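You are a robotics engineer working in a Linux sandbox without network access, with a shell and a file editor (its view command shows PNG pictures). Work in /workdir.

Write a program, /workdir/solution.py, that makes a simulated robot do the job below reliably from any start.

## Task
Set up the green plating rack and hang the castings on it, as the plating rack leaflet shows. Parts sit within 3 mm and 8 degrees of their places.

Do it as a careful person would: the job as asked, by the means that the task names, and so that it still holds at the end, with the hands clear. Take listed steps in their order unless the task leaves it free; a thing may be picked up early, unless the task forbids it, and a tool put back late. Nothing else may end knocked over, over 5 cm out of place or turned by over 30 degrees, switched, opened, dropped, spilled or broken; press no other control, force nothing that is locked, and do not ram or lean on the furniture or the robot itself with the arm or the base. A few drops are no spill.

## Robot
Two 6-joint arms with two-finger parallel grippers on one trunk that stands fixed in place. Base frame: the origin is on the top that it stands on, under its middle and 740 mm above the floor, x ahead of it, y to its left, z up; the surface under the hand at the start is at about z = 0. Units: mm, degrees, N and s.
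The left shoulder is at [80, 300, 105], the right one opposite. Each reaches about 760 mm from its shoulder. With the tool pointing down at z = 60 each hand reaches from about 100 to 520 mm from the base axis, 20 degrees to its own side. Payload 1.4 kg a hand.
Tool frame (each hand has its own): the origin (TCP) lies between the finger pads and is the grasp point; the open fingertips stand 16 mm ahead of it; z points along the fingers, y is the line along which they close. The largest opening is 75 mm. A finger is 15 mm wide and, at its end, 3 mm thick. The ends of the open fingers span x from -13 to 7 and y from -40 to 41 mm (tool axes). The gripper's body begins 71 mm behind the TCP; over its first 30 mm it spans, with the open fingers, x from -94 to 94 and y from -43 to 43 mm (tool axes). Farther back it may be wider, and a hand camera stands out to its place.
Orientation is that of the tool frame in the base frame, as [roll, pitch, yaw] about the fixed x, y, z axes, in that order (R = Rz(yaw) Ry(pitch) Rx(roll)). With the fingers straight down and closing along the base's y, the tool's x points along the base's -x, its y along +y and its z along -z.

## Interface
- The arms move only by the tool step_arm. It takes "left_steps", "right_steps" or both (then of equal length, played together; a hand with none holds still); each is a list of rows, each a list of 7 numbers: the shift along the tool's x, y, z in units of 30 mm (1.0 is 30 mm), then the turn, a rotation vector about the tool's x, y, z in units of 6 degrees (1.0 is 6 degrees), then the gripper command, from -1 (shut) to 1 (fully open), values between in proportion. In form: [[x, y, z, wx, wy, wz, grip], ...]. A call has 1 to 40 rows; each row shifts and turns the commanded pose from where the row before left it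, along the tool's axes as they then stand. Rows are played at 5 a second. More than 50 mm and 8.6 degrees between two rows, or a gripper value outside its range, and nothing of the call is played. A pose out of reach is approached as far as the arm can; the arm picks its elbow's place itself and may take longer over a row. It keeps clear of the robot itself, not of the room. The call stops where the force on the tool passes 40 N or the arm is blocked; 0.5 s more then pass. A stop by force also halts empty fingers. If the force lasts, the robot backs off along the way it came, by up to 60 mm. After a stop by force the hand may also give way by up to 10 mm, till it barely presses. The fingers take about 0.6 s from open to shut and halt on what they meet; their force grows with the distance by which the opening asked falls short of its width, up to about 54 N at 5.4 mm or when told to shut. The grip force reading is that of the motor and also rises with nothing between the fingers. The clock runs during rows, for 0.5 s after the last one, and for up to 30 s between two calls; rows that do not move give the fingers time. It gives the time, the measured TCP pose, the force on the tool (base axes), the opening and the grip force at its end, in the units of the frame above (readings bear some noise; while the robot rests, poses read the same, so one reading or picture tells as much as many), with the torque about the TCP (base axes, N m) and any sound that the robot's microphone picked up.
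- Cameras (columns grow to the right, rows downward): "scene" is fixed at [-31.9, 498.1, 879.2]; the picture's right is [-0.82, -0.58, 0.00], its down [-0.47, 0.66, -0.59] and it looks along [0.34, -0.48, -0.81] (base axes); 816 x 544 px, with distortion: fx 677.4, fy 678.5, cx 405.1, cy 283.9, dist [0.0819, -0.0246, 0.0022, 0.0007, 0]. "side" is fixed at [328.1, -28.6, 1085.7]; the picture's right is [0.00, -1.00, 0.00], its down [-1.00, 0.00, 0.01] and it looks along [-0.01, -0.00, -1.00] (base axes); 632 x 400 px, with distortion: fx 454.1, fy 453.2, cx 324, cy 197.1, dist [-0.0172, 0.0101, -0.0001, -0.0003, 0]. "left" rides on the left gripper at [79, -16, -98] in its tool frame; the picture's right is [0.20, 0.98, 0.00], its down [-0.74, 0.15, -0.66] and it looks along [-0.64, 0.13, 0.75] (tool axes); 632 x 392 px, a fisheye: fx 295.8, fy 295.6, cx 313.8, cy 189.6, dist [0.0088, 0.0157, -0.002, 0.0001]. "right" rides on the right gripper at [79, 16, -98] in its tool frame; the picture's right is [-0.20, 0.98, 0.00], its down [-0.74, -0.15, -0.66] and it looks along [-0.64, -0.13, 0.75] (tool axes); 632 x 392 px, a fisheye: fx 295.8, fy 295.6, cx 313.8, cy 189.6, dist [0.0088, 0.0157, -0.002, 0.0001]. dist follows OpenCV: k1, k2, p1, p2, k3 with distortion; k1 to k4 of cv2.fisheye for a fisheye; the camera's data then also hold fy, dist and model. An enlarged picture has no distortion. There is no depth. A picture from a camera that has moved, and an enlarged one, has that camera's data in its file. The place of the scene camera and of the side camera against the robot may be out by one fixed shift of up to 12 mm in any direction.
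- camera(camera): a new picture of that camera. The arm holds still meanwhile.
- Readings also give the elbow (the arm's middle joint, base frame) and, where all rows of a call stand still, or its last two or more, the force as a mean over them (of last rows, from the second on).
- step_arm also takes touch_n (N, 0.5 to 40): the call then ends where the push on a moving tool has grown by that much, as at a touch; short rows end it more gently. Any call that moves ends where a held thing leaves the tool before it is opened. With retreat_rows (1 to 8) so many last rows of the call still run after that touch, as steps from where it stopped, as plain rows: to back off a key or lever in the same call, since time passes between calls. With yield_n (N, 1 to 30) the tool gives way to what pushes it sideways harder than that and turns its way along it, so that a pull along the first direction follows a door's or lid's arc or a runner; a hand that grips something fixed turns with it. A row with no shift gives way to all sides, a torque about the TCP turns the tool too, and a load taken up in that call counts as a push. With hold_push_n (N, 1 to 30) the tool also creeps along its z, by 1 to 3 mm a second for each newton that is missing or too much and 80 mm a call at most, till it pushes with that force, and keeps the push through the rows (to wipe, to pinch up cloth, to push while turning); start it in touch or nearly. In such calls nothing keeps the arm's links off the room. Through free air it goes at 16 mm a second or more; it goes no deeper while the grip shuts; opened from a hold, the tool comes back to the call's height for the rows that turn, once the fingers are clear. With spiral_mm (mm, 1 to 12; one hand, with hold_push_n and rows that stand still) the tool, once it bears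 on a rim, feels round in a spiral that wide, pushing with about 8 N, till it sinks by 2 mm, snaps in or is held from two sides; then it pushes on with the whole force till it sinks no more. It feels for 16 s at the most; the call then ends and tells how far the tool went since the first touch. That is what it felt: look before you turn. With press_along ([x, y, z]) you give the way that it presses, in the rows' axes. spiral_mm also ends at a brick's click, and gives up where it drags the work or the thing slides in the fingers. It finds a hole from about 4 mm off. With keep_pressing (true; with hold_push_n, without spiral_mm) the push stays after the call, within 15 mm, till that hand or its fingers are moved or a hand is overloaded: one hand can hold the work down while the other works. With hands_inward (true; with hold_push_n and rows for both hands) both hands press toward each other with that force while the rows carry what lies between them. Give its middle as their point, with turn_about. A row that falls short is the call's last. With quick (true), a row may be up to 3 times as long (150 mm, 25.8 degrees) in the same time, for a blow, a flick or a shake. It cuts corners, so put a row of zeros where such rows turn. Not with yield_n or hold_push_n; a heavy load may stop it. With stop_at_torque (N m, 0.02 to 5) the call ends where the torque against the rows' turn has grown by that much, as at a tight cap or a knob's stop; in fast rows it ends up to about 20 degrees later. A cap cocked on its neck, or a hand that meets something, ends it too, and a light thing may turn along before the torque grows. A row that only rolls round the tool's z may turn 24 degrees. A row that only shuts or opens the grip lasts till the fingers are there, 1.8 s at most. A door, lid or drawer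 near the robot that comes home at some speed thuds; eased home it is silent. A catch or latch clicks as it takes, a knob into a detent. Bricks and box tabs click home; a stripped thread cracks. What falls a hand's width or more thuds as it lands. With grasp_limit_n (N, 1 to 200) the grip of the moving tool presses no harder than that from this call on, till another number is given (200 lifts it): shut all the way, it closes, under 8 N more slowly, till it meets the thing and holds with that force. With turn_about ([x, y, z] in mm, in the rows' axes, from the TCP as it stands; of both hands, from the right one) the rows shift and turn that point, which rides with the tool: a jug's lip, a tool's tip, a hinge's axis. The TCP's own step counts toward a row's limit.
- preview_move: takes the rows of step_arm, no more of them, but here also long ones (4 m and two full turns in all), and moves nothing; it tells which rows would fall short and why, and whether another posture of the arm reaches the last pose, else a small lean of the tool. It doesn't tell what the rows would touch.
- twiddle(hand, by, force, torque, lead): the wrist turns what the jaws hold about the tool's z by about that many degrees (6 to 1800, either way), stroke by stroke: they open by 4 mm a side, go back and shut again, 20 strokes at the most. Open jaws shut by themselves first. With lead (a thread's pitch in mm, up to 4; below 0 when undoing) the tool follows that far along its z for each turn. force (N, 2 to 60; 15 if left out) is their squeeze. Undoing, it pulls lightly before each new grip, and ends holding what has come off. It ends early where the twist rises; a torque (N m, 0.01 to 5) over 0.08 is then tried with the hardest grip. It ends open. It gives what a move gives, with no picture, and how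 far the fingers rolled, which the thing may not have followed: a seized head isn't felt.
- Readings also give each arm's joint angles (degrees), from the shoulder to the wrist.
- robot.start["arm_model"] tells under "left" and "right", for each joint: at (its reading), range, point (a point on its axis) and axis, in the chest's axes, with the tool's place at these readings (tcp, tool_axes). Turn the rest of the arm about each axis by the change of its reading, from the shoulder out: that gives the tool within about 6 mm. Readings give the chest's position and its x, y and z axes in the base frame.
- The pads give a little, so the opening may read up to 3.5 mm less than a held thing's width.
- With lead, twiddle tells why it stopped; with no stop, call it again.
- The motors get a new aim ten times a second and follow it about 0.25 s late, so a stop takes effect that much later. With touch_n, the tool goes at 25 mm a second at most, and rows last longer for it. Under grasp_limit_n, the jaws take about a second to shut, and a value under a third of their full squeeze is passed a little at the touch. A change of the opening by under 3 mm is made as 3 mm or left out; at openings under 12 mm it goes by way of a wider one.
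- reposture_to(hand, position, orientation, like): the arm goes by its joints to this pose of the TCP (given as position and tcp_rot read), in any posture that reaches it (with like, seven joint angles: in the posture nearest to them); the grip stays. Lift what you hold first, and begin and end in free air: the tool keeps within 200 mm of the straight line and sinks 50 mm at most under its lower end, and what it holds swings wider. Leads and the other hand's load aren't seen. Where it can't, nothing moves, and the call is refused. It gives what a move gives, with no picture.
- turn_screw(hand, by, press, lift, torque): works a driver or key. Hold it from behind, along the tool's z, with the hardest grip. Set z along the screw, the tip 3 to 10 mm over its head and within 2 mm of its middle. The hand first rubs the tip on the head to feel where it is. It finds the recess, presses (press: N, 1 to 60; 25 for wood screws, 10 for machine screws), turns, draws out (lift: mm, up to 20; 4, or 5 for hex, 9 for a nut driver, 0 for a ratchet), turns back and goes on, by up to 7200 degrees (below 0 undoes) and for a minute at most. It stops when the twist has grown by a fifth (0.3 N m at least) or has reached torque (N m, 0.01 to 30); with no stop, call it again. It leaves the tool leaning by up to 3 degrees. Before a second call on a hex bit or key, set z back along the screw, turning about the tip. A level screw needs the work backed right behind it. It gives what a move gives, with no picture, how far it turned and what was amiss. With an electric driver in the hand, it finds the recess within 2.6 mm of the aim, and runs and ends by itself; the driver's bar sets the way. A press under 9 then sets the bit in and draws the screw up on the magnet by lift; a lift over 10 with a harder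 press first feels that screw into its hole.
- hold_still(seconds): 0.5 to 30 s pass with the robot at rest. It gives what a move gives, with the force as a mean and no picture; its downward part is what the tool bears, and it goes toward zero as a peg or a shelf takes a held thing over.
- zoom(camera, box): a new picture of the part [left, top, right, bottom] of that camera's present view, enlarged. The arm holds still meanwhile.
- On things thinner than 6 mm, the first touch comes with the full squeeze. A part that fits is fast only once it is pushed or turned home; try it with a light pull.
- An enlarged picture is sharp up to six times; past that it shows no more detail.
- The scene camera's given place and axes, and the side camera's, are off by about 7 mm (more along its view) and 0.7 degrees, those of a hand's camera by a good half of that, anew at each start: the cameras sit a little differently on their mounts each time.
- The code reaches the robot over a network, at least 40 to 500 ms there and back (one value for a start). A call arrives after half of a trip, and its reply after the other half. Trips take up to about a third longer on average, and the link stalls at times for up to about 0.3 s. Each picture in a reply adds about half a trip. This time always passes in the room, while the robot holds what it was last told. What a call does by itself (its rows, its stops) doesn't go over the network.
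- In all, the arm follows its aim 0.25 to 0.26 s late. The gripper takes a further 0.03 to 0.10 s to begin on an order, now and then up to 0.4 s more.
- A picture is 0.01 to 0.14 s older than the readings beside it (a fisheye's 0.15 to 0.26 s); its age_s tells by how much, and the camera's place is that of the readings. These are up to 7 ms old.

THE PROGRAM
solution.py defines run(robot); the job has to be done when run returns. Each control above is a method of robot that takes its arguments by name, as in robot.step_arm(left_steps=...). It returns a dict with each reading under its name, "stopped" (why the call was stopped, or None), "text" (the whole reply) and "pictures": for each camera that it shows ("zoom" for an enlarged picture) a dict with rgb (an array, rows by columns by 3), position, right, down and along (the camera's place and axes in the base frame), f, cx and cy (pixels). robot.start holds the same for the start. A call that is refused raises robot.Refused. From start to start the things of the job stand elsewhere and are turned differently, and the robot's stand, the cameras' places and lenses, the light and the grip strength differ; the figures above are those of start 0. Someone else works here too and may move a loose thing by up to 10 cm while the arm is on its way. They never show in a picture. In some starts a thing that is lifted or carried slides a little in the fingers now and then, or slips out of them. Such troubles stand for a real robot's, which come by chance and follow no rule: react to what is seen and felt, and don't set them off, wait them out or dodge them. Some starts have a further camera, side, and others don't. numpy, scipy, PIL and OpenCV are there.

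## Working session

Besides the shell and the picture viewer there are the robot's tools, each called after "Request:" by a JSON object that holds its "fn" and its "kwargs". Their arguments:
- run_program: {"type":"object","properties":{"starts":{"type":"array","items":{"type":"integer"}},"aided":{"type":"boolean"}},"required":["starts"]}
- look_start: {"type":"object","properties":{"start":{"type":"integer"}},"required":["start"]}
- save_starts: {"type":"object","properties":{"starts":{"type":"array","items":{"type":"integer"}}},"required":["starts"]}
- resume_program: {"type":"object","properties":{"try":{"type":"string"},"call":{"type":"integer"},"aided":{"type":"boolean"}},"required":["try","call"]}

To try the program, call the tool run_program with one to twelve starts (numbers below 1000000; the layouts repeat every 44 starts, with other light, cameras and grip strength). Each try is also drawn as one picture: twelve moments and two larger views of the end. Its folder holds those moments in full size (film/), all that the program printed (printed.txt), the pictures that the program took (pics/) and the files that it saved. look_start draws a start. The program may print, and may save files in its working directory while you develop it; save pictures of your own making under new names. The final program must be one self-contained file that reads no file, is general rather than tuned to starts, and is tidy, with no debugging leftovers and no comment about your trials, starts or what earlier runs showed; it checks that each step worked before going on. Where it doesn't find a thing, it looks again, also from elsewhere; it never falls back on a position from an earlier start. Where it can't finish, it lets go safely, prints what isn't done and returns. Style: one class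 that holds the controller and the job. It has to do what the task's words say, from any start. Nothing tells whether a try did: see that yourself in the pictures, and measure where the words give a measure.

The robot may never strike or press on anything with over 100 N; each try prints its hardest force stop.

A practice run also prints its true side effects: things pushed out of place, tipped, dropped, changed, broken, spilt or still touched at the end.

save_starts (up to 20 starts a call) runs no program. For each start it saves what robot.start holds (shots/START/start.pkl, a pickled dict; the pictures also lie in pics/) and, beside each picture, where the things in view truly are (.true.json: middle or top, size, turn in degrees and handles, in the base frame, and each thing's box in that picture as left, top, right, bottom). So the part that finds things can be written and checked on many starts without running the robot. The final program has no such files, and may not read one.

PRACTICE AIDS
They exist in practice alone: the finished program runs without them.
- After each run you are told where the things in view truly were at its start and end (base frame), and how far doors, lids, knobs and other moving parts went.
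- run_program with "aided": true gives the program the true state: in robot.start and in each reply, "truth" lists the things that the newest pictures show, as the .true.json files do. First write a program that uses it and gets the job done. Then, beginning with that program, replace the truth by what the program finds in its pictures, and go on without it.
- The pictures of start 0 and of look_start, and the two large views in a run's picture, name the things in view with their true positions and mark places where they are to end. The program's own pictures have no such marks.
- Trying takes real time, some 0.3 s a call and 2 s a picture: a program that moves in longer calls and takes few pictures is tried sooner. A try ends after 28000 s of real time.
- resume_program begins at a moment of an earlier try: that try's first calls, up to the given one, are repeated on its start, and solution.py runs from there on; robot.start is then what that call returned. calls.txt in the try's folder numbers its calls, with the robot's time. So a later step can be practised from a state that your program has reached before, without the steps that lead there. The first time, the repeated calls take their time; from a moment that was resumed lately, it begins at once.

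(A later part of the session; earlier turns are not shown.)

View /workdir/m.png

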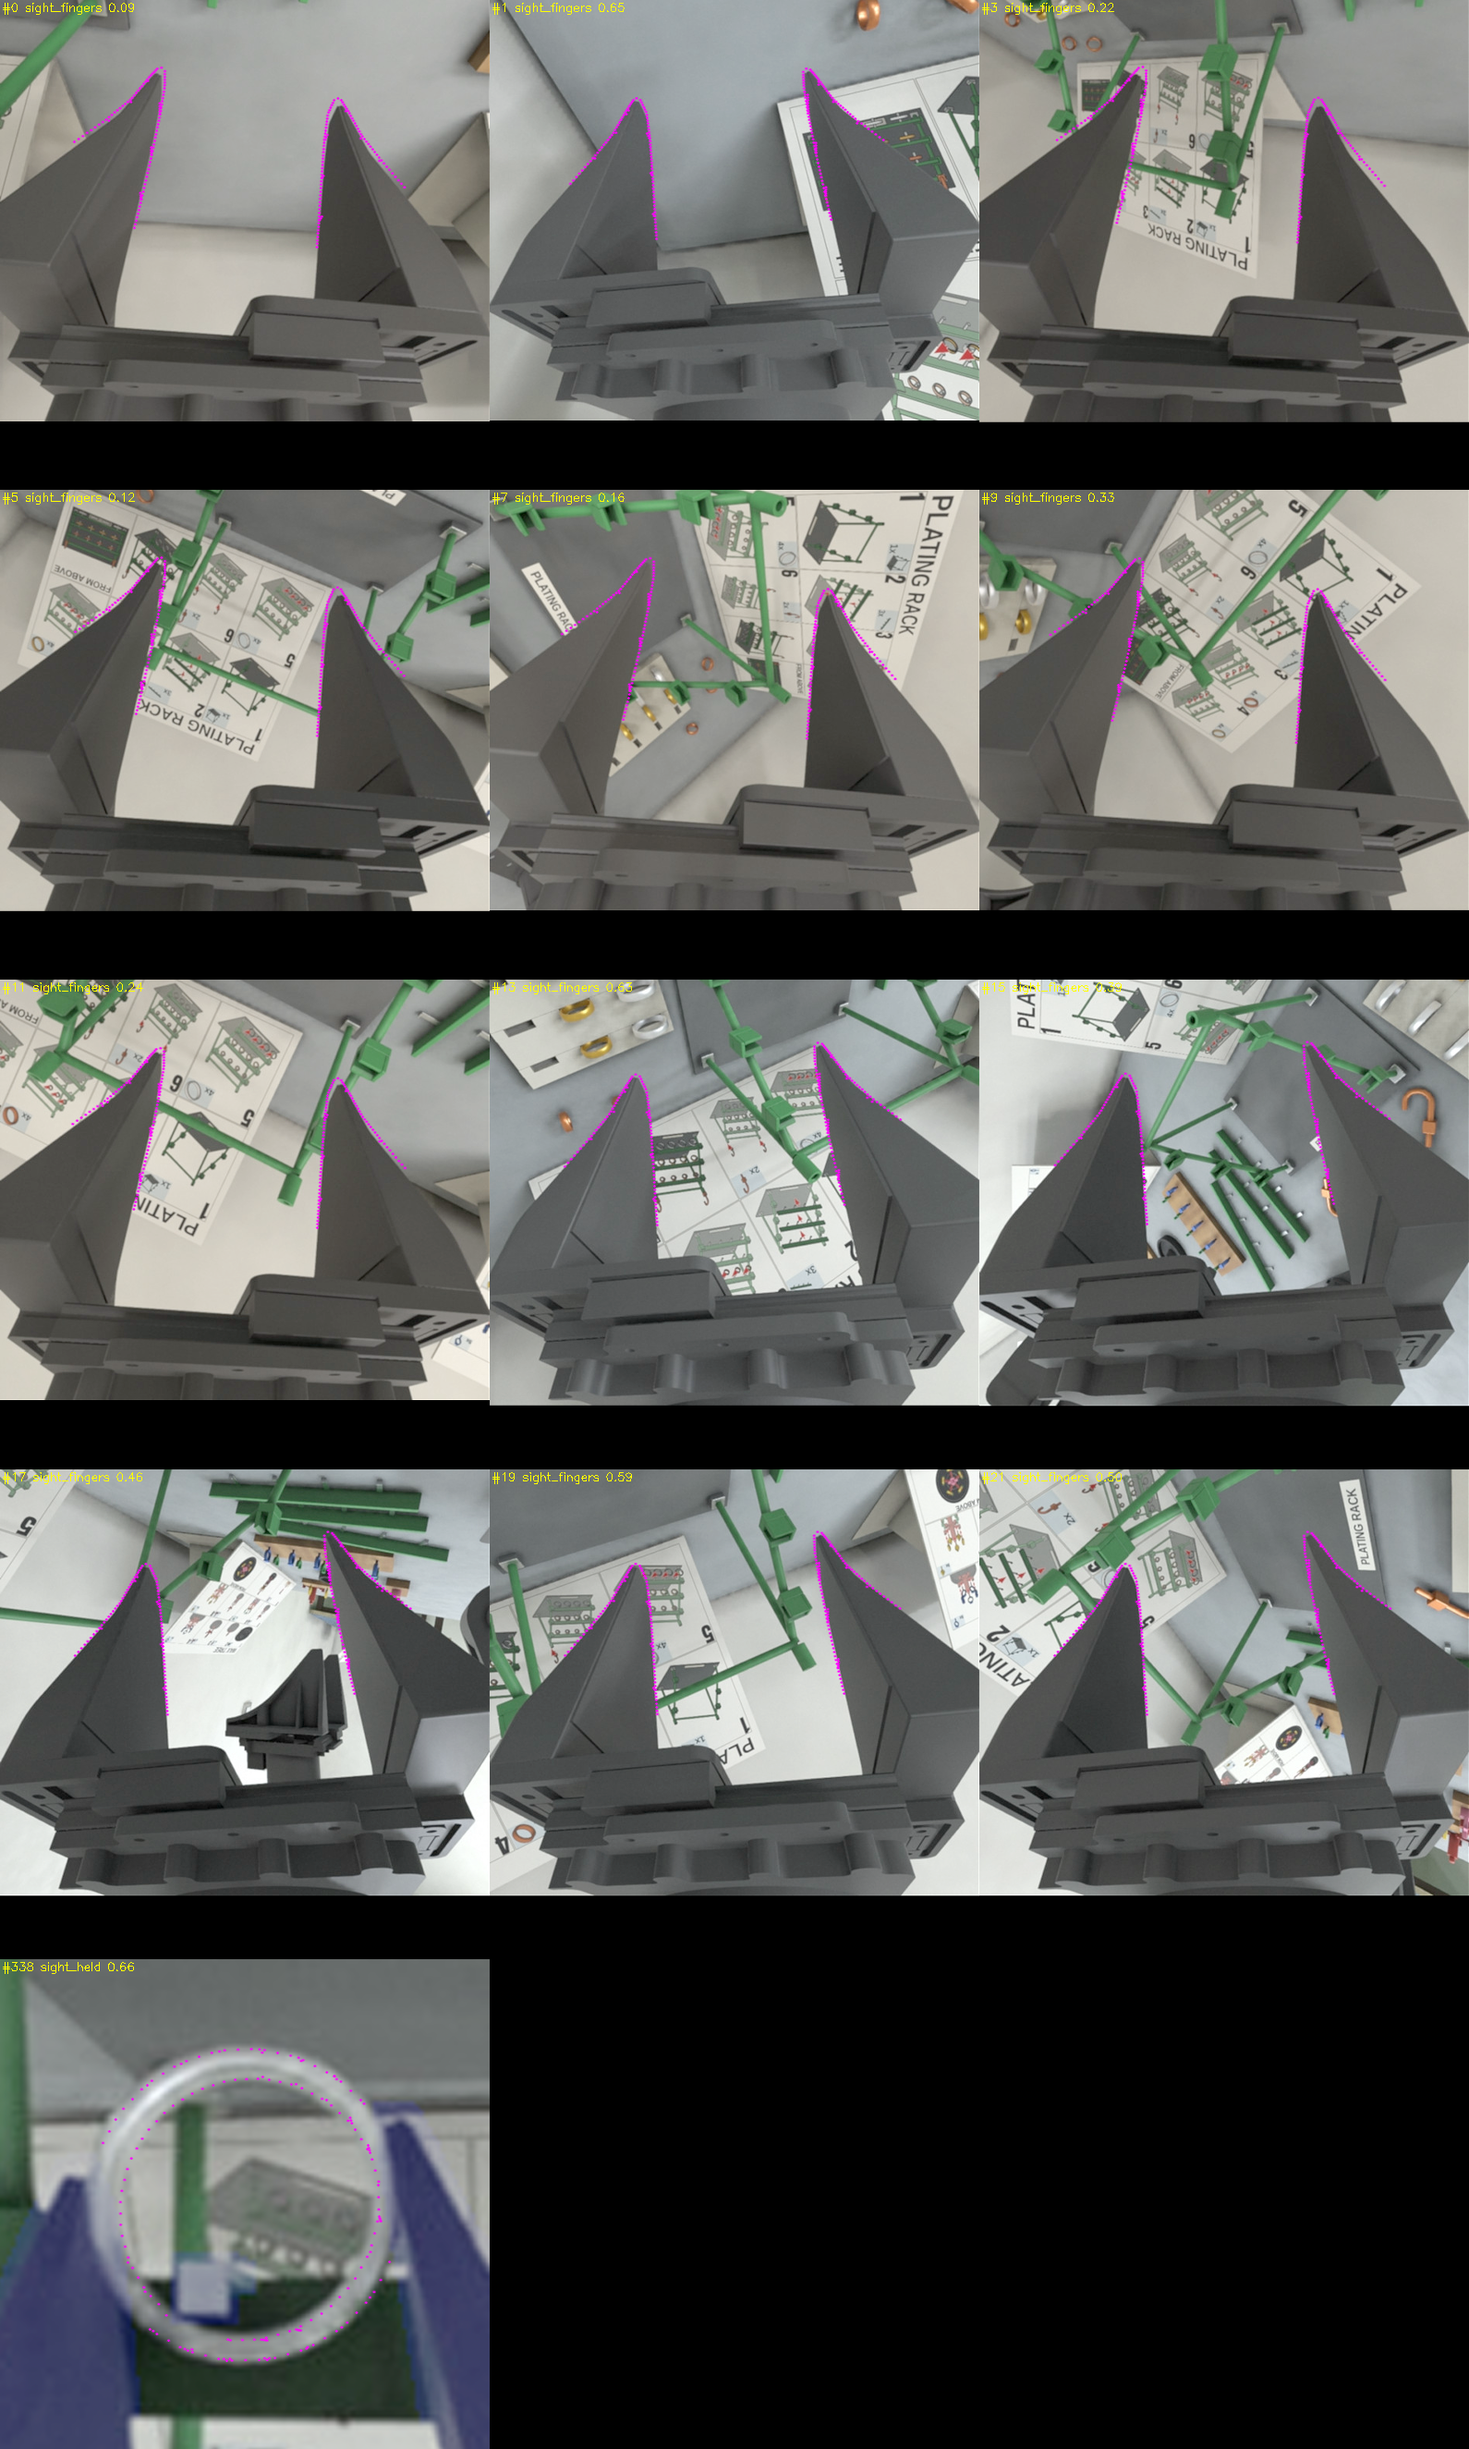

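```bash
cd /workdir && cat > a27.py <<'E'
from v import *
import os
if not os.path.exists('fing.pkl'):
    A=[]
    for d in sorted(glob.glob('runs/02[4-9]_*')+glob.glob('runs/030_*')):
        r=f"{int(d[5:8])}.{d.split('start')[1]}"
        try: D=load(r)
        except Exception: continue
        A+=[(r,f,D['obs'][f['v']]) for f in D['fits'] if f['who']=='sight_fingers']
    pickle.dump(A,open('fing.pkl','wb'))
A=pickle.load(open('fing.pkl','rb'));sh=hand_shape(75.);seen=set();out=[];ims=[]
for r,f,o in A:
    if (r.split('.')[1],o['name']) in seen: continue
    seen.add((r.split('.')[1],o['name']));v=getview({'obs':[o]},0);v.pose=f['cam']
    p,at,n=outline(v,sh,f['pose'],0*v.hidden);off,ok=nearest_edges(v,sh,p,at,n,6);tip=p[:,2]>14.5;inner=(abs(p[:,1])<39.5)&~tip
    out.append(f"{r}{o['name'][0]} {f['score']:.2f} {np.median(off[ok&inner]):.1f}/{np.median(off[ok&~inner&~tip]):.1f}/{np.median(off[ok&tip]):.1f}")
    if (r,o['name']) in(('30.25','left'),('30.26','left')):
        for s in(-1,1):
            c=project(v,apply(f['pose'],[0,s*39,8])).astype(int);z=4;im=cv2.resize(v.rgb[c[1]-45:c[1]+45,c[0]-45:c[0]+45,::-1],None,fx=z,fy=z,interpolation=0)
            for x in at: cv2.circle(im,tuple(((x-c+45.5)*z).astype(int)),1,(255,0,255),-1)
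            ims.append(im)
print('; '.join(out),v.f,v.rgb.shape);show(ims,4)
E
python3 a27.py
```

```text
24.3l 0.85 0.2/-0.0/-0.1; 24.3r 0.69 0.7/0.3/0.1; 24.4l 0.91 0.3/0.3/-0.2; 24.4r 0.75 0.0/-0.1/-0.9; 24.5l 0.68 0.5/0.1/-0.1; 24.5r 0.71 0.4/0.1/-0.1; 24.7l 0.24 -1.8/-2.2/-4.5; 24.7r 0.67 0.5/0.2/-0.1; 26.1l 0.74 -1.0/-1.0/-3.6; 26.1r 0.82 -0.0/0.1/-0.7; 26.6l 0.86 0.1/-0.2/-0.3; 26.6r 0.78 -0.3/-0.8/-2.0; 26.8l 0.50 -1.4/-1.8/-3.6; 26.8r 0.68 0.4/0.1/-0.1; 26.9l 0.85 -0.3/-0.4/-1.5; 26.9r 0.72 -0.1/-0.2/-1.0; 28.10l 0.55 -1.4/-1.8/-3.4; 28.10r 0.81 0.6/0.6/0.4; 28.11l 0.69 -1.0/-1.2/-3.5; 28.11r 0.83 0.4/0.4/0.0; 28.12l 0.84 -0.1/-0.1/-1.0; 28.12r 0.66 0.2/0.1/-0.1; 28.13l 0.22 -2.0/-1.9/-5.0; 28.13r 0.84 -0.1/-0.1/-1.1; 28.14l 0.91 0.1/-0.2/-0.8; 28.14r 0.12 -1.3/-5.0/-3.0; 29.15l 0.84 -0.8/-0.8/-1.9; 29.15r 0.82 0.3/0.2/-0.1; 29.16l 0.89 -0.1/-0.1/-0.6; 29.16r 0.75 0.4/0.2/-0.1; 29.17l 0.45 -1.4/-1.5/-2.0; 29.17r 0.74 0.2/0.1/-0.2; 29.18l 0.86 -0.2/0.0/-0.7; 29.18r 0.87 0.0/0.2/-0.6; 29.19l 0.61 -1.2/-1.3/-4.5; 29.19r 0.66 0.2/0.4/-0.2; 29.20l 0.89 -0.6/-0.3/-1.4; 29.20r 0.72 -0.1/0.1/-0.6; 30.21l 0.91 0.2/-0.0/-0.1; 30.21r 0.66 -0.6/-0.9/-1.5; 30.22l 0.89 -0.7/-0.9/-1.3; 30.22r 0.75 0.0/-0.1/-0.7; 30.24l 0.91 -0.2/0.2/-1.0; 30.24r 0.82 -0.4/0.0/-1.3; 30.25l 0.09 -2.3/-2.9/-4.2; 30.25r 0.65 -0.8/-1.1/-2.3; 30.26l 0.90 -0.0/-0.1/-1.0; 30.26r 0.79 0.3/0.2/-0.1; 30.28l 0.90 0.3/0.2/-0.2; 30.28r 0.75 0.4/0.3/0.0; 30.29l 0.89 0.1/0.1/-0.7; 30.29r 0.75 -0.6/-0.7/-1.8; 30.30l 0.89 0.2/0.1/-0.4; 30.30r 0.72 -0.3/-0.5/-1.4; 30.31l 0.79 -0.9/-1.1/-2.4; 30.31r 0.87 0.0/-0.0/-0.8 392.1 (632, 632, 3)
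```

View /workdir/m.png

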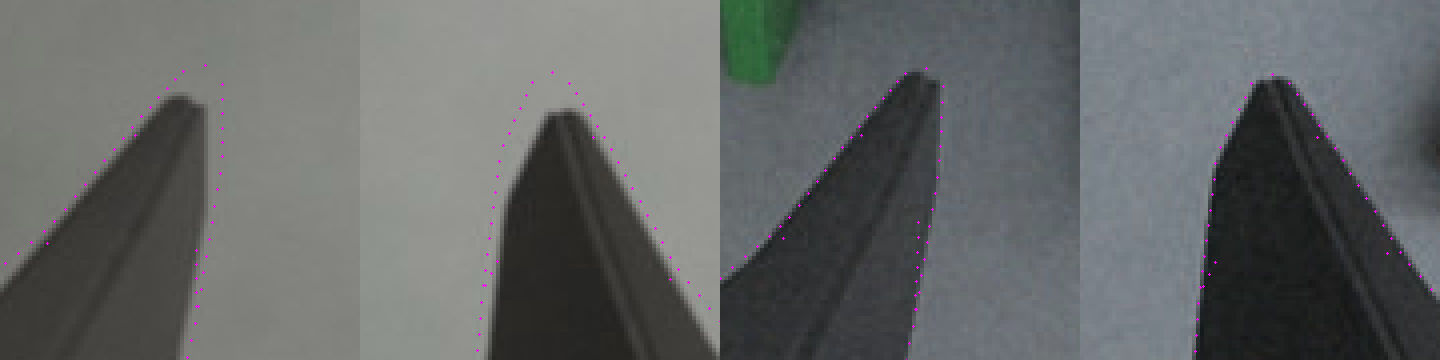

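```bash
cd /workdir && cat > e1.py <<'E'
from ed import *
rep("BLEED = 1.  # pixels by which blur and glare may make a whole outline fatter or thinner\n","# Pixels by which blur and glare may make a whole outline fatter or thinner.  On a finger's wedge that would hide a shift.\nBLEED = {**dict.fromkeys(EDGE_STRENGTH, 1.), 'dark': .02}\n")
rep("BLEED ** -2","BLEED[shape.colour] ** -2")
E
python3 e1.py; cat > a28.py <<'E'
from v import *
A=pickle.load(open('fing.pkl','rb'));sh=hand_shape(75.);G={}
for r,f,o in A: G.setdefault((r,o['name']),[]).append((f,o))
seen=set();out=[]
ROT=eval(sys.argv[1]) if sys.argv[1:] else [.2,.2,.3]
S=[];T=[]
for (r,nm),L in G.items():
    if (r.split('.')[1],nm) in seen: continue
    seen.add((r.split('.')[1],nm));M=inv(L[0][0]['guess'])@L[0][0]['cam'];R=[]
    for f,o in L[:3]:
        v=getview({'obs':[o]},0);v.pose=M;no=0*v.hidden;loose=spread([2.2,2.2,4.5,*ROT],M)
        st=max((slide(v,sh,frame(*d*M[:3,2]),loose,no) for d in np.linspace(-4.5,4.5,15)*4.5),key=lambda s:s[0])[1]
        g=fit(v,sh,np.eye(4),loose,no,(16,12,9,7,5,4,3),st);p,at,n=outline(v,sh,g.pose,no);off,ok=nearest_edges(v,sh,p,at,n,6);tip=p[:,2]>14.5
        R.append(np.r_[g.score,np.median(off[ok&tip]),apply(g.pose,[0,0,12])-[0,0,12],twist(inv(M)@g.pose@M)[3:]])
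    R=np.array(R);old=apply(inv(L[-1][0]['guess'])@L[-1][0]['cam']@inv(M),R[0,2:5]+[0,0,12])-[0,0,12];S.append(R[:,0].mean());T.append(R[0,5:])
    out.append(f"{r}{nm[0]} {R[0,0]:.2f} {R[:,0].min():.2f} t{R[0,1]:.1f} sd{norm(R[:,2:5].std(0)):.1f} was{norm(old):.1f}")
print('; '.join(out),np.mean(S),np.mean(T,0),np.std(T,0))
E
python3 a28.py; python3 a28.py '[.5,.5,.5]' | tail -c 300
```

```text
24.3l 0.86 0.80 t-0.4 sd0.1 was0.4; 24.3r 0.69 0.69 t-0.6 sd0.1 was0.5; 24.4l 0.90 0.79 t-0.7 sd0.2 was0.3; 24.4r 0.76 0.76 t-0.6 sd0.1 was0.6; 24.5l 0.72 0.72 t-0.8 sd0.1 was0.6; 24.5r 0.73 0.73 t-0.5 sd0.1 was0.2; 24.7l 0.84 0.83 t-0.9 sd0.1 was3.0; 24.7r 0.69 0.69 t-0.3 sd0.1 was0.4; 26.1l 0.88 0.88 t-0.9 sd0.1 was2.1; 26.1r 0.81 0.81 t-0.4 sd0.1 was0.7; 26.6l 0.86 0.81 t-0.3 sd0.1 was0.2; 26.6r 0.82 0.82 t-0.6 sd0.1 was1.3; 26.8l 0.90 0.80 t-0.8 sd0.1 was1.2; 26.8r 0.69 0.69 t-0.4 sd0.1 was0.3; 26.9l 0.88 0.85 t-0.8 sd0.1 was0.8; 26.9r 0.72 0.72 t-0.5 sd0.1 was0.7; 28.10l 0.89 0.87 t-0.6 sd0.1 was1.6; 28.10r 0.82 0.82 t-0.3 sd0.1 was0.5; 28.11l 0.87 0.82 t-0.6 sd0.0 was2.2; 28.11r 0.84 0.77 t-0.6 sd0.1 was0.2; 28.12l 0.87 0.87 t-0.6 sd0.1 was0.3; 28.12r 0.68 0.68 t-0.2 sd0.1 was0.0; 28.13l 0.89 0.87 t-0.7 sd0.1 was1.8; 28.13r 0.85 0.82 t-0.6 sd0.2 was0.7; 28.14l 0.91 0.88 t-0.8 sd0.1 was0.2; 28.14r 0.71 0.71 t-0.6 sd0.1 was5.0; 29.15l 0.90 0.88 t-0.5 sd0.1 was2.0; 29.15r 0.82 0.80 t-0.3 sd0.1 was0.1; 29.16l 0.89 0.85 t-0.4 sd0.1 was0.4; 29.16r 0.77 0.77 t-0.3 sd0.0 was0.2; 29.17l 0.88 0.86 t-0.7 sd0.1 was1.0; 29.17r 0.74 0.74 t-0.4 sd0.1 was0.1; 29.18l 0.87 0.76 t-0.2 sd0.1 was0.6; 29.18r 0.87 0.87 t-0.6 sd0.1 was0.4; 29.19l 0.84 0.78 t-0.7 sd0.1 was2.5; 29.19r 0.65 0.65 t-0.5 sd0.1 was0.3; 29.20l 0.90 0.83 t-0.7 sd0.1 was1.3; 29.20r 0.71 0.71 t-0.4 sd0.0 was0.5; 30.21l 0.91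 0.87 t-0.3 sd0.1 was0.2; 30.21r 0.72 0.72 t-0.7 sd0.1 was1.7; 30.22l 0.89 0.88 t-0.4 sd0.1 was1.7; 30.22r 0.74 0.74 t-0.4 sd0.1 was1.0; 30.24l 0.88 0.86 t-0.6 sd0.1 was0.7; 30.24r 0.83 0.79 t-0.7 sd0.0 was0.8; 30.25l 0.92 0.83 t-0.7 sd0.1 was7.2; 30.25r 0.82 0.70 t-0.5 sd0.1 was1.8; 30.26l 0.88 0.88 t-0.8 sd0.1 was0.8; 30.26r 0.80 0.79 t-0.5 sd0.1 was0.1; 30.28l 0.91 0.84 t-0.5 sd0.1 was0.2; 30.28r 0.76 0.74 t-0.4 sd0.2 was0.6; 30.29l 0.87 0.79 t-0.7 sd0.1 was0.2; 30.29r 0.85 0.85 t-0.8 sd0.1 was1.5; 30.30l 0.89 0.76 t-0.6 sd0.1 was0.0; 30.30r 0.73 0.70 t-0.7 sd0.2 was1.4; 30.31l 0.90 0.84 t-0.8 sd0.1 was2.1; 30.31r 0.88 0.83 t-0.6 sd0.1 was0.3 0.8364385803035227 [0.02 0.   0.05] [0.08 0.06 0.24]
 0.73 t-0.4 sd0.1 was0.6; 30.29l 0.88 0.79 t-0.6 sd0.1 was0.2; 30.29r 0.86 0.84 t-0.8 sd0.1 was1.5; 30.30l 0.89 0.77 t-0.6 sd0.1 was0.1; 30.30r 0.74 0.71 t-0.6 sd0.2 was1.5; 30.31l 0.88 0.84 t-0.7 sd0.1 was2.2; 30.31r 0.88 0.82 t-0.5 sd0.1 was0.4 0.8370054887018361 [0.06 0.   0.06] [0.2  0.22 0.28]
```

```bash
cd /workdir; python3 - <<'E'
from v import *
ims=[]
for r in ('31.3','31.4','31.5'):
    D=load(r);print(D['st']['fixed']['scene'][:3,3]);ims+=[over(getview(D,i),[],400) for i in (2,3,5,7)]
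show(ims,4)
for n in list(range(32)):
    s=pickle.load(open(f'shots/{n}/start.pkl','rb'))['pictures'];print(n,np.round(s['scene']['position']).astype(int).tolist(),np.round(s['side']['position']).astype(int).tolist(),end='; ')
E
sed -n 240,314p src/p2.py
```

```text
[-186.6  501.2  801.7]
[-151.9  607.4  792.3]
[-185.7  535.3  796.9]
0 [-32, 498, 879] [328, -29, 1086]; 1 [-220, 610, 757] [432, -220, 1063]; 2 [-129, 159, 1351] [447, -132, 1031]; 3 [-187, 501, 802] [149, -117, 1038]; 4 [-152, 607, 792] [205, -76, 1066]; 5 [-186, 535, 797] [-107, -317, 917]; 6 [421, 552, 891] [-314, 600, 512]; 7 [-96, 624, 862] [-454, 680, 380]; 8 [-353, 642, 1101] [53, 44, 1061]; 9 [-237, 526, 906] [-18, -239, 1078]; 10 [-198, 588, 813] [-252, -253, 1376]; 11 [-175, 504, 622] [260, 98, 1040]; 12 [507, 784, 1080] [-56, 82, 996]; 13 [-379, 694, 913] [82, 165, 1005]; 14 [-248, 533, 767] [-235, 66, 1342]; 15 [-154, 497, 857] [545, -33, 1084]; 16 [-268, 571, 763] [193, -122, 1116]; 17 [-76, 7, 619] [16, -74, 1040]; 18 [-179, 722, 979] [151, -44, 1060]; 19 [-183, 497, 813] [47, 0, 1036]; 20 [-115, 511, 944] [255, -182, 1092]; 21 [-110, 530, 831] [106, 44, 1085]; 22 [-44, -235, 1370] [602, 267, 1370]; 23 [-239, 381, 846] [331, -137, 1174]; 24 [-2, 524, 818] [216, 37, 1082]; 25 [-151, 677, 1172] [9, -115, 1002]; 26 [-80, 10, 615] [390, 22, 1073]; 27 [-161, 528, 788] [346, -19, 1079]; 28 [182, -152, 1063] [-50, 506, 900]; 29 [-254, 587, 660] [348, 56, 1112]; 30 [-80, 569, 892] [4, 5, 1079]; 31 [-78, 703, 1112] [36, 116, 1006]; 
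def rack_guesses(view):
    """Level poses at which the rack's frame covers the most green."""
    blur = 4 * view.f / max(250, norm(view.pose[:3, 3] - [350, 0, 100]))
    green = cv2.resize((tint(view, 'green') > .12).astype(np.uint8), None, fx=.5, fy=.5)
    green = cv2.morphologyEx(green, cv2.MORPH_TOPHAT, np.ones((2 * int(2.5 * blur) + 1,) * 2, np.uint8))
    nearness = np.pad(np.exp(-np.square(cv2.distanceTransform(1 - green, cv2.DIST_L2, 3) / blur)), 1)
    places = np.mgrid[150:600:9., -500:500:9., 0:1].reshape(3, -1).T
    to_camera, guesses = inv(view.pose), []
    for yaw in range(0, 360, 6):
        points = apply(to_camera @ frame(rz=yaw), SHAPES['frame'].balls[::7, :3])
        at = pixels(view, points + (places @ to_camera[:3, :3].T)[:, None]) / 2 + 1.5
        at = np.clip(at, 0, np.subtract(nearness.shape[::-1], 1)).astype(int)
        score = nearness[at[..., 1], at[..., 0]].mean(1)
        guesses.append((score.max(), frame(*places[score.argmax()], rz=yaw)))
    return [pose for _, pose in sorted(guesses, key=lambda guess: -guess[0])[:4]]


def tray_guesses(view, hidden, allowed):
    """Level poses on these cells of the map at which the tray covers a light square, if possible with gold on it."""
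    at = project(view, MAP_CELLS + [0, 0, 12])
    seen = sample(hidden, at, 1) == 0
    if not (seen & allowed).any():
        return []
    light = sample(tint(view, 'pale'), at)
    light = np.clip(light - np.percentile(light[seen & (norm(MAP_CELLS, axis=-1) < 700)], 35), 0, .3)
    cells = np.mgrid[-33:34, -33:34, 0:1][..., 0].transpose(1, 2, 0) * MAP_CELL

    def mean(image, area, unseen=0.):
        total, weight = cv2.filter2D(np.float32(np.dstack([image * seen, seen])), -1, area / area.sum()).transpose(2, 0, 1)
        return (total + .15 * unseen) / (weight + .15)

    scores = []
    for yaw in range(0, 90, 5):
        x, y, _ = apply(frame(rz=-yaw), cells).transpose(2, 0, 1)
        steps = [mean(light, (abs(out - 64) < 12) & (abs(along) < 76)) - mean(light, (abs(out - 92) < 12) & (abs(along) < 76), .05)
                 for out, along in ((x, y), (-x, y), (y, x), (-y, x))]
        scores.append(np.sum(steps, 0) + np.min(steps, 0))
    gold = mean(sample(tint(view, 'gold'), at) > .2, norm(cells, axis=-1) < 66)
    best = (np.max(scores, 0) + np.minimum(10 * gold, .2)) * allowed
    peaks = np.argwhere((best == ndimage.maximum_filter(best, 25)) & (best > .2))
    return [frame(*MAP_CELLS[cell], rz=5 * np.argmax(scores, 0)[cell])
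            for cell in sorted(map(tuple, peaks), key=lambda cell: -best[cell])[:3]]


def table_and_clutter(view):
    """The pixels that show the bare table, something light or coloured on it, and plain surfaces of another colour."""
    smooth = cv2.GaussianBlur(np.dstack([tint(view, 'pale'), 4 * tint(view, 'copper'), tint(view, 'green')]), (0, 0), 1.)
    slope = np.sqrt((cv2.Sobel(smooth, -1, 1, 0) ** 2 + cv2.Sobel(smooth, -1, 0, 1) ** 2).sum(-1)) / 8
    near = (paint(view, [CORNERS * [180, 380, 0] + [270, 0, 0]]) > 0) & (view.hidden == 0)
    calm = (slope < max(.011, 1.8 * np.median(slope[near]))) & (view.hidden == 0)
    off = smooth - np.median(smooth[near & calm], 0)
    light, colour = off[..., 0], norm(off[..., 1:], axis=-1)
    labels, count = ndimage.label(ndimage.binary_opening(calm & (colour < .13) & (abs(light) < .42), np.ones((5, 5))))
    typical = np.bincount(labels[(light > -.15) & (colour < .06)], minlength=count + 1)
    table = (typical > 80) & (typical > .25 * np.bincount(labels.ravel()))
    bare = ndimage.binary_dilation(table[labels] & (labels > 0), iterations=2)
    return bare, ~bare & ((light > -.1) | (colour > .1) & (light > -.35)), calm & (colour > .1)


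def blobs(view, mask, height):
    """The patches of a mask as they would lie at that height: middle, heading, length, width and mean colour."""
    count, labels, stats, _ = cv2.connectedComponentsWithStats(
        cv2.morphologyEx(mask.astype(np.uint8), cv2.MORPH_CLOSE, np.ones((3, 3), np.uint8)))
    for label in range(1, count):
        if stats[label, cv2.CC_STAT_AREA] < 20:
            continue
        rows, columns = np.nonzero(labels == label)
        rays = np.c_[np.c_[columns, rows] - view.centre, np.full(len(rows), view.f)] @ view.pose[:3, :3].T
        if (unit(rays)[:, 2] > -.3).any():
            continue
        spots = view.pose[:2, 3] + rays[:, :2] * (height - view.pose[2, 3]) / rays[:, 2:]
        middle, sides, angle = cv2.minAreaRect(spots.astype(np.float32))
        yield Bag(middle=np.r_[middle, height], heading=angle + 90 * (sides[1] > sides[0]), length=max(sides),
                  width=min(sides), rgb=view.rgb[rows, columns].mean(0))
```

View /workdir/m.png

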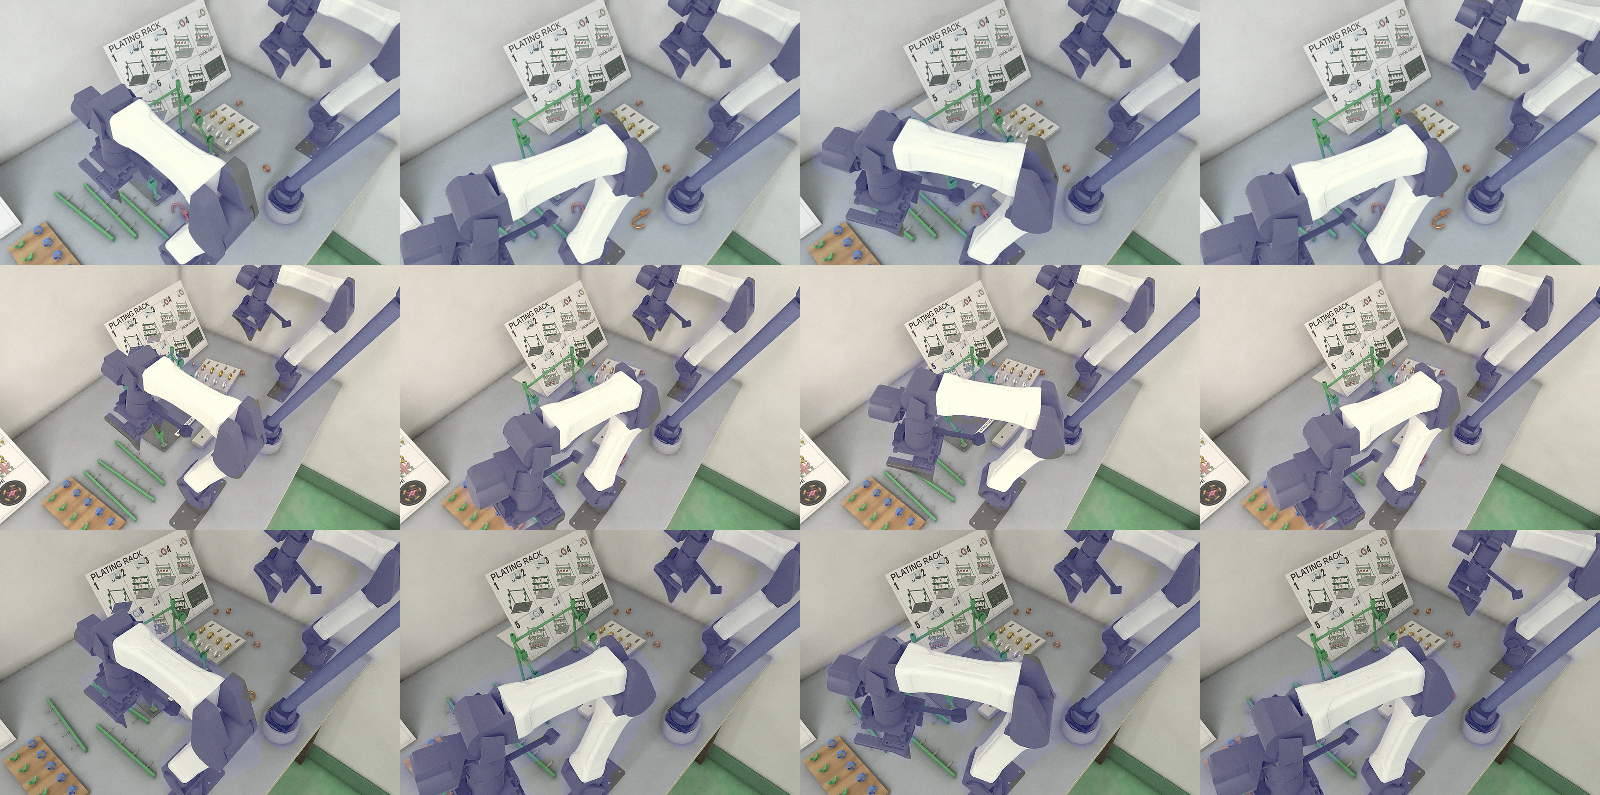

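```bash
cd /workdir && cat > a29.py <<'E'
from fake import *
W=np.mgrid[120:490:60.,-330:430:60.,0:1].reshape(3,-1).T;K=apply(frame(350,60),SHAPES['frame'].balls[::12,:3]);A=np.mgrid[280:450:80.,-160:250:80.,60:170:100.].reshape(3,-1).T
print(len(W),len(K),len(A))
for q in ([0,0,0,0,0,0],[0,30,-30,0,0,0],[0,30,-45,0,0,0],[0,45,-65,0,0,0]): print(chain(1,PARKED+q)[-1][:3,3])
res={}
for n in range(32):
    r=Rb();r.start=pickle.load(open(f'shots/{n}/start.pkl','rb'));j=Fake(r)
    def hid(arm,q,P,c):
        rays=np.linspace(c[:3,3],P,40).transpose(1,0,2);b=j.body_balls(arm,q,j.tool_pose(arm,q),0,0);b=b[b[:,3]>5]
        return (cdist(rays.reshape(-1,3),b[:,:3])<b[:,3]+10).reshape(len(P),-1).any(1)
    for mode,cams in (('both',list(j.fixed.values())),('scene',[j.fixed['scene']])):
        def sc(qs):
            v=lambda P:np.array([~hid(j.arms[0],qs[0],P,c)&~hid(j.arms[1],qs[1],P,c) for c in cams]);return v(K).mean(1).max(),v(K).mean(1).min(),v(W).any(0).mean()
        def unc(P,leans): return [min((PARKED+[s,l,m,0,0,0] for s in range(-105,106,15) for l,m in leans),key=lambda q:sum(hid(a,q,P,c).mean() for c in cams)*17+abs(q[0]-20*a.side)/40+q[1]/15) for a in j.arms]
        for nm,qs in (('75',[PARKED+[75,0,0,0,0,0],PARKED]),('lean0',[PARKED+[0,30,-45,0,0,0],PARKED]),('lean30',[PARKED+[30,30,-45,0,0,0],PARKED]),('uA',unc(A,[(0,0),(30,-45)])),('uW',unc(W,[(0,0),(30,-45)])),('uK',unc(K,[(0,0),(30,-45)])),('uK30',unc(K,[(0,0),(30,-30)]))):
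            res.setdefault((mode,nm),[]).append(sc(qs))
for k,v in res.items(): print(k,np.mean(v,0),np.percentile(v,10,axis=0),np.min(v,0))
E
python3 a29.py
```

```text
91 33 36
[226.95 300.   181.82]
[361.53 300.   205.55]
[394.74 300.   277.99]
[468.75 300.   288.84]
('both', '75') [0.99 0.62 0.98] [1.   0.15 0.96] [0.73 0.   0.81]
('both', 'lean0') [0.96 0.45 0.97] [1.   0.18 0.97] [0.33 0.03 0.78]
('both', 'lean30') [0.98 0.56 0.97] [1.   0.37 0.97] [0.42 0.33 0.77]
('both', 'uA') [1.   0.75 0.97] [1.   0.39 0.95] [0.94 0.33 0.8 ]
('both', 'uW') [0.98 0.64 0.98] [1.   0.37 0.97] [0.42 0.18 0.78]
('both', 'uK') [1.   0.79 0.97] [1.   0.46 0.94] [1.   0.42 0.77]
('both', 'uK30') [1.   0.84 0.97] [1.   0.49 0.94] [1.   0.42 0.8 ]
('scene', '75') [0.66 0.66 0.53] [0.15 0.15 0.23] [0.   0.   0.12]
('scene', 'lean0') [0.46 0.46 0.7 ] [0.18 0.18 0.62] [0.03 0.03 0.54]
('scene', 'lean30') [0.6  0.6  0.71] [0.37 0.37 0.62] [0.33 0.33 0.56]
('scene', 'uA') [0.78 0.78 0.68] [0.4 0.4 0.5] [0.18 0.18 0.27]
('scene', 'uW') [0.64 0.64 0.75] [0.37 0.37 0.62] [0.06 0.06 0.57]
('scene', 'uK') [0.82 0.82 0.64] [0.55 0.55 0.44] [0.45 0.45 0.31]
('scene', 'uK30') [0.87 0.87 0.68] [0.59 0.59 0.47] [0.45 0.45 0.46]
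```

```bash
cd /workdir && cat > e1.py <<'E'
from ed import *
rep('''        self.set_grip(arm, 0)
        arm.held, arm.width = thing, grasp.width
        arm.hold = arm.first_hold = grasp.righting @ frame(*(hold - inv(grip))[:3] @ grip[:, 3] * [1, 0, 1]) @ inv(grip)
''','''        arm.held, arm.width = thing, grasp.width
        arm.hold = arm.first_hold = grasp.righting @ frame(*(hold - inv(grip))[:3] @ grip[:, 3] * [1, 0, 1]) @ inv(grip)
        self.set_grip(arm, 0)
''')
rep('''            self.sight_held(arm, self.sight_rack(arm))
            target = self.rack.pose @ place @ inv(arm.hold)
            if abs(twist(inv(reach.tool) @ target)).max() > 7:
                continue
''','''            hold = arm.hold
            if not self.attempt(self.sight_held, arm, self.sight_rack(arm)) or abs(twist(inv(hold) @ arm.hold)).max() > 7:
                arm.hold = hold  # the leaflet behind the rack can mislead, so look again over the table
                self.park(arm)
                self.sight_held(arm)
                continue
            target = self.rack.pose @ place @ inv(arm.hold)
            if abs(twist(inv(reach.tool) @ target)).max() > 7:
                continue
''')
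span("    def uncover_rack(self, arm):","    def review_seat","")
rep('''    def room_for(self, arm, tool):''','''    def uncover(self, place):
        """Parks the arms where they hide from the fixed cameras the fewest seats of a rack at that place."""
        rays = np.vstack([np.linspace(camera[:3, 3], apply(place, seat.pose[:3, 3]), 40)
                          for camera in self.fixed.values() for seat in self.seats])
        postures = [PARKED + [swing, 30 * lean, -40 * lean, 0, 0, 0] for swing in range(-105, 106, 15) for lean in (0, 1)]

        def cost(arm, q):
            balls = self.body_balls(arm, q, self.tool_pose(arm, q), 0, 0)
            hidden = (cdist(rays, balls[:, :3]) < balls[:, 3] + 20).reshape(len(rays) // 40, -1).any(1)
            return hidden.sum() + abs(q[0] - self.idle_swing(arm, place)) / 40 + q[1] / 15

        for arm in self.arms:
            self.stand_by(arm, sorted(postures, key=functools.partial(cost, arm)))

    def room_for(self, arm, tool):''')
rep('''    def idle_swing(self, arm):
        toward = self.rack.pose[:2, 3] - ''','''    @staticmethod
    def idle_swing(arm, rack):
        toward = rack[:2, 3] - ''')
rep("self.idle_swing(arm) if swing","self.idle_swing(arm, self.rack.pose) if swing")
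rep("self.idle_swing(idle) + 12","self.idle_swing(idle, self.rack.pose) + 12")
rep('''        for arm in self.arms:
            self.uncover_rack(arm)
''','''        self.uncover(self.rack.pose)
''')
span("        for left, right in ((75, 0), (30, 0), (75, 50)):","                wide = self.wide_views(name)[0]\n                guesses",
'''        for y in (0, 150, -200):
            self.uncover(frame(350, y))
            for name in sorted(self.fixed, reverse=True):
''')
rep("if found.score > .5 and found.count > 300:","if found.score > .5 and found.score * found.count > 170:")
rep('''        self.park(self.arms[0], 75)
        for name in self.fixed:
            if view''','''        self.map_clutter()
        self.uncover(self.rack.pose)
        for name in self.fixed:
            if view''')
span("        stances = [(75, 0, self.fixed)","            wides = {name",
'''        hands = [arm.name for arm in self.arms]
        stances = [(None, self.fixed), ((-45, 45), [*self.fixed, *hands]), ((0, 0), [*hands, *self.fixed]),
                   ((-75, 75), hands), ((40, -40), [*hands, *self.fixed]), ((75, 0), self.fixed)]
        for swings, names in stances:
            if swings:
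                for arm, swing in zip(self.arms, swings):
                    self.park(arm, swing)
            else:
                self.uncover(self.rack.pose)
''')
rep('''    nearness = np.pad(np.exp(-np.square(cv2.distanceTransform(1 - green, cv2.DIST_L2, 3) / blur)), 1)
''','''    nearness = np.exp(-np.square(cv2.distanceTransform(1 - green, cv2.DIST_L2, 3) / blur))
    nearness = np.pad(np.maximum(nearness, HID * cv2.resize(view.hidden, green.shape[::-1])), 1)
''')
E
python3 e1.py; sed -i 's/\[s.uncover_rack(a) for a in s.arms\]/s.uncover(s.rack.pose)/; s/s.park(s.arms\[0\],75);s.park(s.arms\[1\],0)/s.uncover(s.rack.pose)/' fake.py; cat > a30.py <<'E'
from v import *
import dv
for r in ('31.3','31.4','31.5','31.25','30.21','30.29','29.19','28.11','30.26','29.17'):
    D=load(r);n=r.split('.')[1];J=json.load(open(f'shots/{n}/pics/000_side.true.json'));t=next(t for t in (J if isinstance(J,list) else J['things']) if 'frame' in t['name']);T=frame(*t['centre'][:2],rz=t['yaw']+90)
    for i,o in enumerate(D['obs'][:8]):
        v=getview(D,i)
        if v.name!='scene' or v.f>getview(D,2).f*1.05: continue
        out=[]
        for dv.HID in (0,.35,.55):
            G=rack_guesses(v);out.append(next((k for k,g in enumerate(G) if abs(twist(inv(T)@g)).max()<25),'-'))
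        print(r,'vis%.2f'%(len(outline(v,SHAPES['frame'],T,v.hidden)[0])/outline_length(v,SHAPES['frame'],T)),*out,end='; ')
E
python3 a30.py
```

```text
31.3 vis0.47 - 0 0; 31.3 vis0.52 - - 2; 31.3 vis0.44 - 0 0; 31.3 vis0.52 - - 1; 31.4 vis0.14 - - -; 31.4 vis0.50 - - 3; 31.4 vis0.25 0 0 0; 31.4 vis0.50 - - 3; 31.5 vis0.39 - 0 0; 31.5 vis0.62 - 0 0; 31.5 vis0.49 - 1 0; 31.5 vis0.62 - 0 0; 31.25 vis0.58 - 1 0; 31.25 vis0.97 0 0 0; 30.21 vis0.55 - - 2; 30.21 vis0.93 0 0 0; 30.29 vis0.04 - - -; 30.29 vis0.10 - - 1; 29.19 vis0.51 - 0 0; 29.19 vis0.59 - - 1; 28.11 vis0.26 - - 2; 28.11 vis0.15 - - -; 30.26 vis1.00 0 0 0; 30.26 vis1.00 0 0 0; 29.17 vis1.01 0 0 0; 29.17 vis1.01 0 0 0; 
```

```bash
cd /workdir && cat > e1.py <<'E'
from ed import *
rep('''def rack_guesses(view):
    """Level poses at which the rack's frame covers the most green."""''','''def rack_guesses(view, unseen=0.):
    """Level poses at which the rack's frame covers the most green; what the robot hides counts as `unseen`."""''')
rep("HID * cv2","unseen * cv2")
span("                wide = self.wide_views(name)[0]\n                guesses","        raise Setback('the rack is not to be seen')",
'''                guesses = rack_guesses(self.wide_views(name)[0], .55)
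                for guess in guesses:
                    view = self.look_at(name, apply(guess, SHAPES['frame'].balls[:, :3]), 40)
                    found = best_fit(view, SHAPES['frame'], guesses, [9, 9, 9, .7, .7, 4], view.hidden)
                    if found.score > .6 and found.score * found.count > 190:
                        self.move_rack_to(found.pose)
                        return
''')
E
python3 e1.py; for d in runs/029_* runs/030_*; do grep -h "fit#.*find_rack" $d/log.txt | awk '{printf "%s %s; ", $8,$9}'; done; echo; python3 chk.py; ./fk.sh 0 3 6 7 11 17 25 28 21m 5m
```

```text
0.29 n398; 0.97 n603; 0.14 n339; 0.99 n584; 0.99 n590; 0.88 n607; 0.18 n276; 0.99 n571; 1.00 n572; 0.95 n634; 0.18 n338; 0.97 n561; 0.46 n197; 0.87 n590; 0.98 n621; 0.98 n598; 0.98 n595; 0.97 n645; 0.97 n612; 0.99 n577; 0.94 n585; 0.05 n130; 0.97 n546; 0.98 n631; 0.98 n642; 
undefined set() unused set()
{'setback'} unused {'_'}
9
7 [388, 83, -3] 'BAD' 26s T b x8, no clear way for left arm x8
21m [426, 49, 5] ok 80s T r, 
```

```bash
cd /workdir && cat > a31.py <<'E'
from fake import *
j=make(sys.argv[1]);tr=Fake.travel;names=['table','walls','clutter','others']+[x.kind for x in j.things]+['body']
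def travel(s,arm,goal,*a,**k):
    q=arm.q
    try: tr(s,arm,goal,*a,**k)
    except Setback:
        o=s.robot_balls([s.other(arm)])
        for x in (q,goal):
            G=s.gaps_at(arm,x,o,False);print(arm.name,x.round(),s.tool_pose(arm,x)[:3,3].round(),{names[n]:float(round(G[n],1)) for n in np.flatnonzero(G<15)},bool(arm.held))
        print(s.other(arm).q,[f.name for f in traceback.extract_stack()[-5:-1]]);show([mapim(s,2)],1);sys.exit()
import traceback
Fake.travel=travel
for k in range(5): j.complete([s for s in j.seats if s.kind in PARTS[:k+1]])
E
python3 a31.py 7
```

```text
left [-21.  17.  82.  79.  23.  74.] [377. 161. 160.] {'frame': 12.4, 'bar': 14.8} False
left [-9. 46. 63. 85.  1. -4.] [420. 242.  67.] {'frame': -3.0} False
[ -5. -25. 110.  80.   0.   0.] ['attempt', 'work_on', 'fetch', 'pick']
```

```bash
cd /workdir && cat > e1.py <<'E'
from ed import *
rep("        rng = np.random.default_rng(len(self.things))\n","        rng = np.random.default_rng(len(self.tries))\n")
rep("        nodes += [np.r_[q[0], PARKED[1:4]","        nodes += [q + [swing, -lift, 0, 0, 0, 0] for q in ends for swing, lift in itertools.product((-6, 6), (3, 20))]\n        nodes += [np.r_[q[0], PARKED[1:4]")
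E
python3 e1.py; ./fk.sh 7 7m 1 2 4 5 8 9 10 12 13 14
```

```text
11
7m [459, 71, -8] 'NOPLAN 2' 3s 
7 [388, 83, -3] ok 113s T b x4, no clear way for left arm x4, T r, 
2 [364, 27, 0] ok 72s T r, T h
5 [367, 85, -2] ok 64s T b, 
4 [329, 105, -1] ok 81s T r, T h, 
9 [390, 90, 0] ok 102s T r, 
12 [340, -10, 0] ok 106s T r, 
```

```bash
cd /workdir && sed -i 's/            G=s.gaps_at(arm,x,o,False);print/            G=s.gaps_at(arm,x,o,False);print/; s/for x in (q,goal):/for x in [q,goal]+[goal+np.array(d) for d in ([0,-1,0,0,0,0],[0,-2,0,0,0,0],[0,-4,0,0,0,0],[0,-7,0,0,0,0],[0,-15,0,0,0,0],[2,-1,0,0,0,0],[6,-3,0,0,0,0],[6,-20,0,0,0,0])]:/' a31.py; python3 a31.py 7
```

```text
left [-21.  17.  82.  79.  23.  74.] [377. 161. 160.] {'frame': 12.4, 'bar': 14.8} False
left [-9. 46. 63. 85.  1. -4.] [420. 242.  67.] {'frame': -3.0} False
left [-9. 45. 63. 85.  1. -4.] [421. 242.  73.] {'frame': -7.1} False
left [-9. 44. 63. 85.  1. -4.] [422. 242.  79.] {'frame': -10.5} False
left [-9. 42. 63. 85.  1. -4.] [422. 242.  91.] {'frame': -11.0} False
left [-9. 39. 63. 85.  1. -4.] [422. 242. 109.] {'frame': -8.5} False
left [-9. 31. 63. 85.  1. -4.] [418. 242. 158.] {'frame': 5.5} False
left [-7. 45. 63. 85.  1. -4.] [423. 255.  73.] {'frame': 4.4} False
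left [-3. 43. 63. 85.  1. -4.] [426. 280.  85.] {} False
left [-3. 26. 63. 85.  1. -4.] [417. 280. 187.] {} False
[ -5. -25. 110.  80.   0.   0.] ['attempt', 'work_on', 'fetch', 'pick']
```

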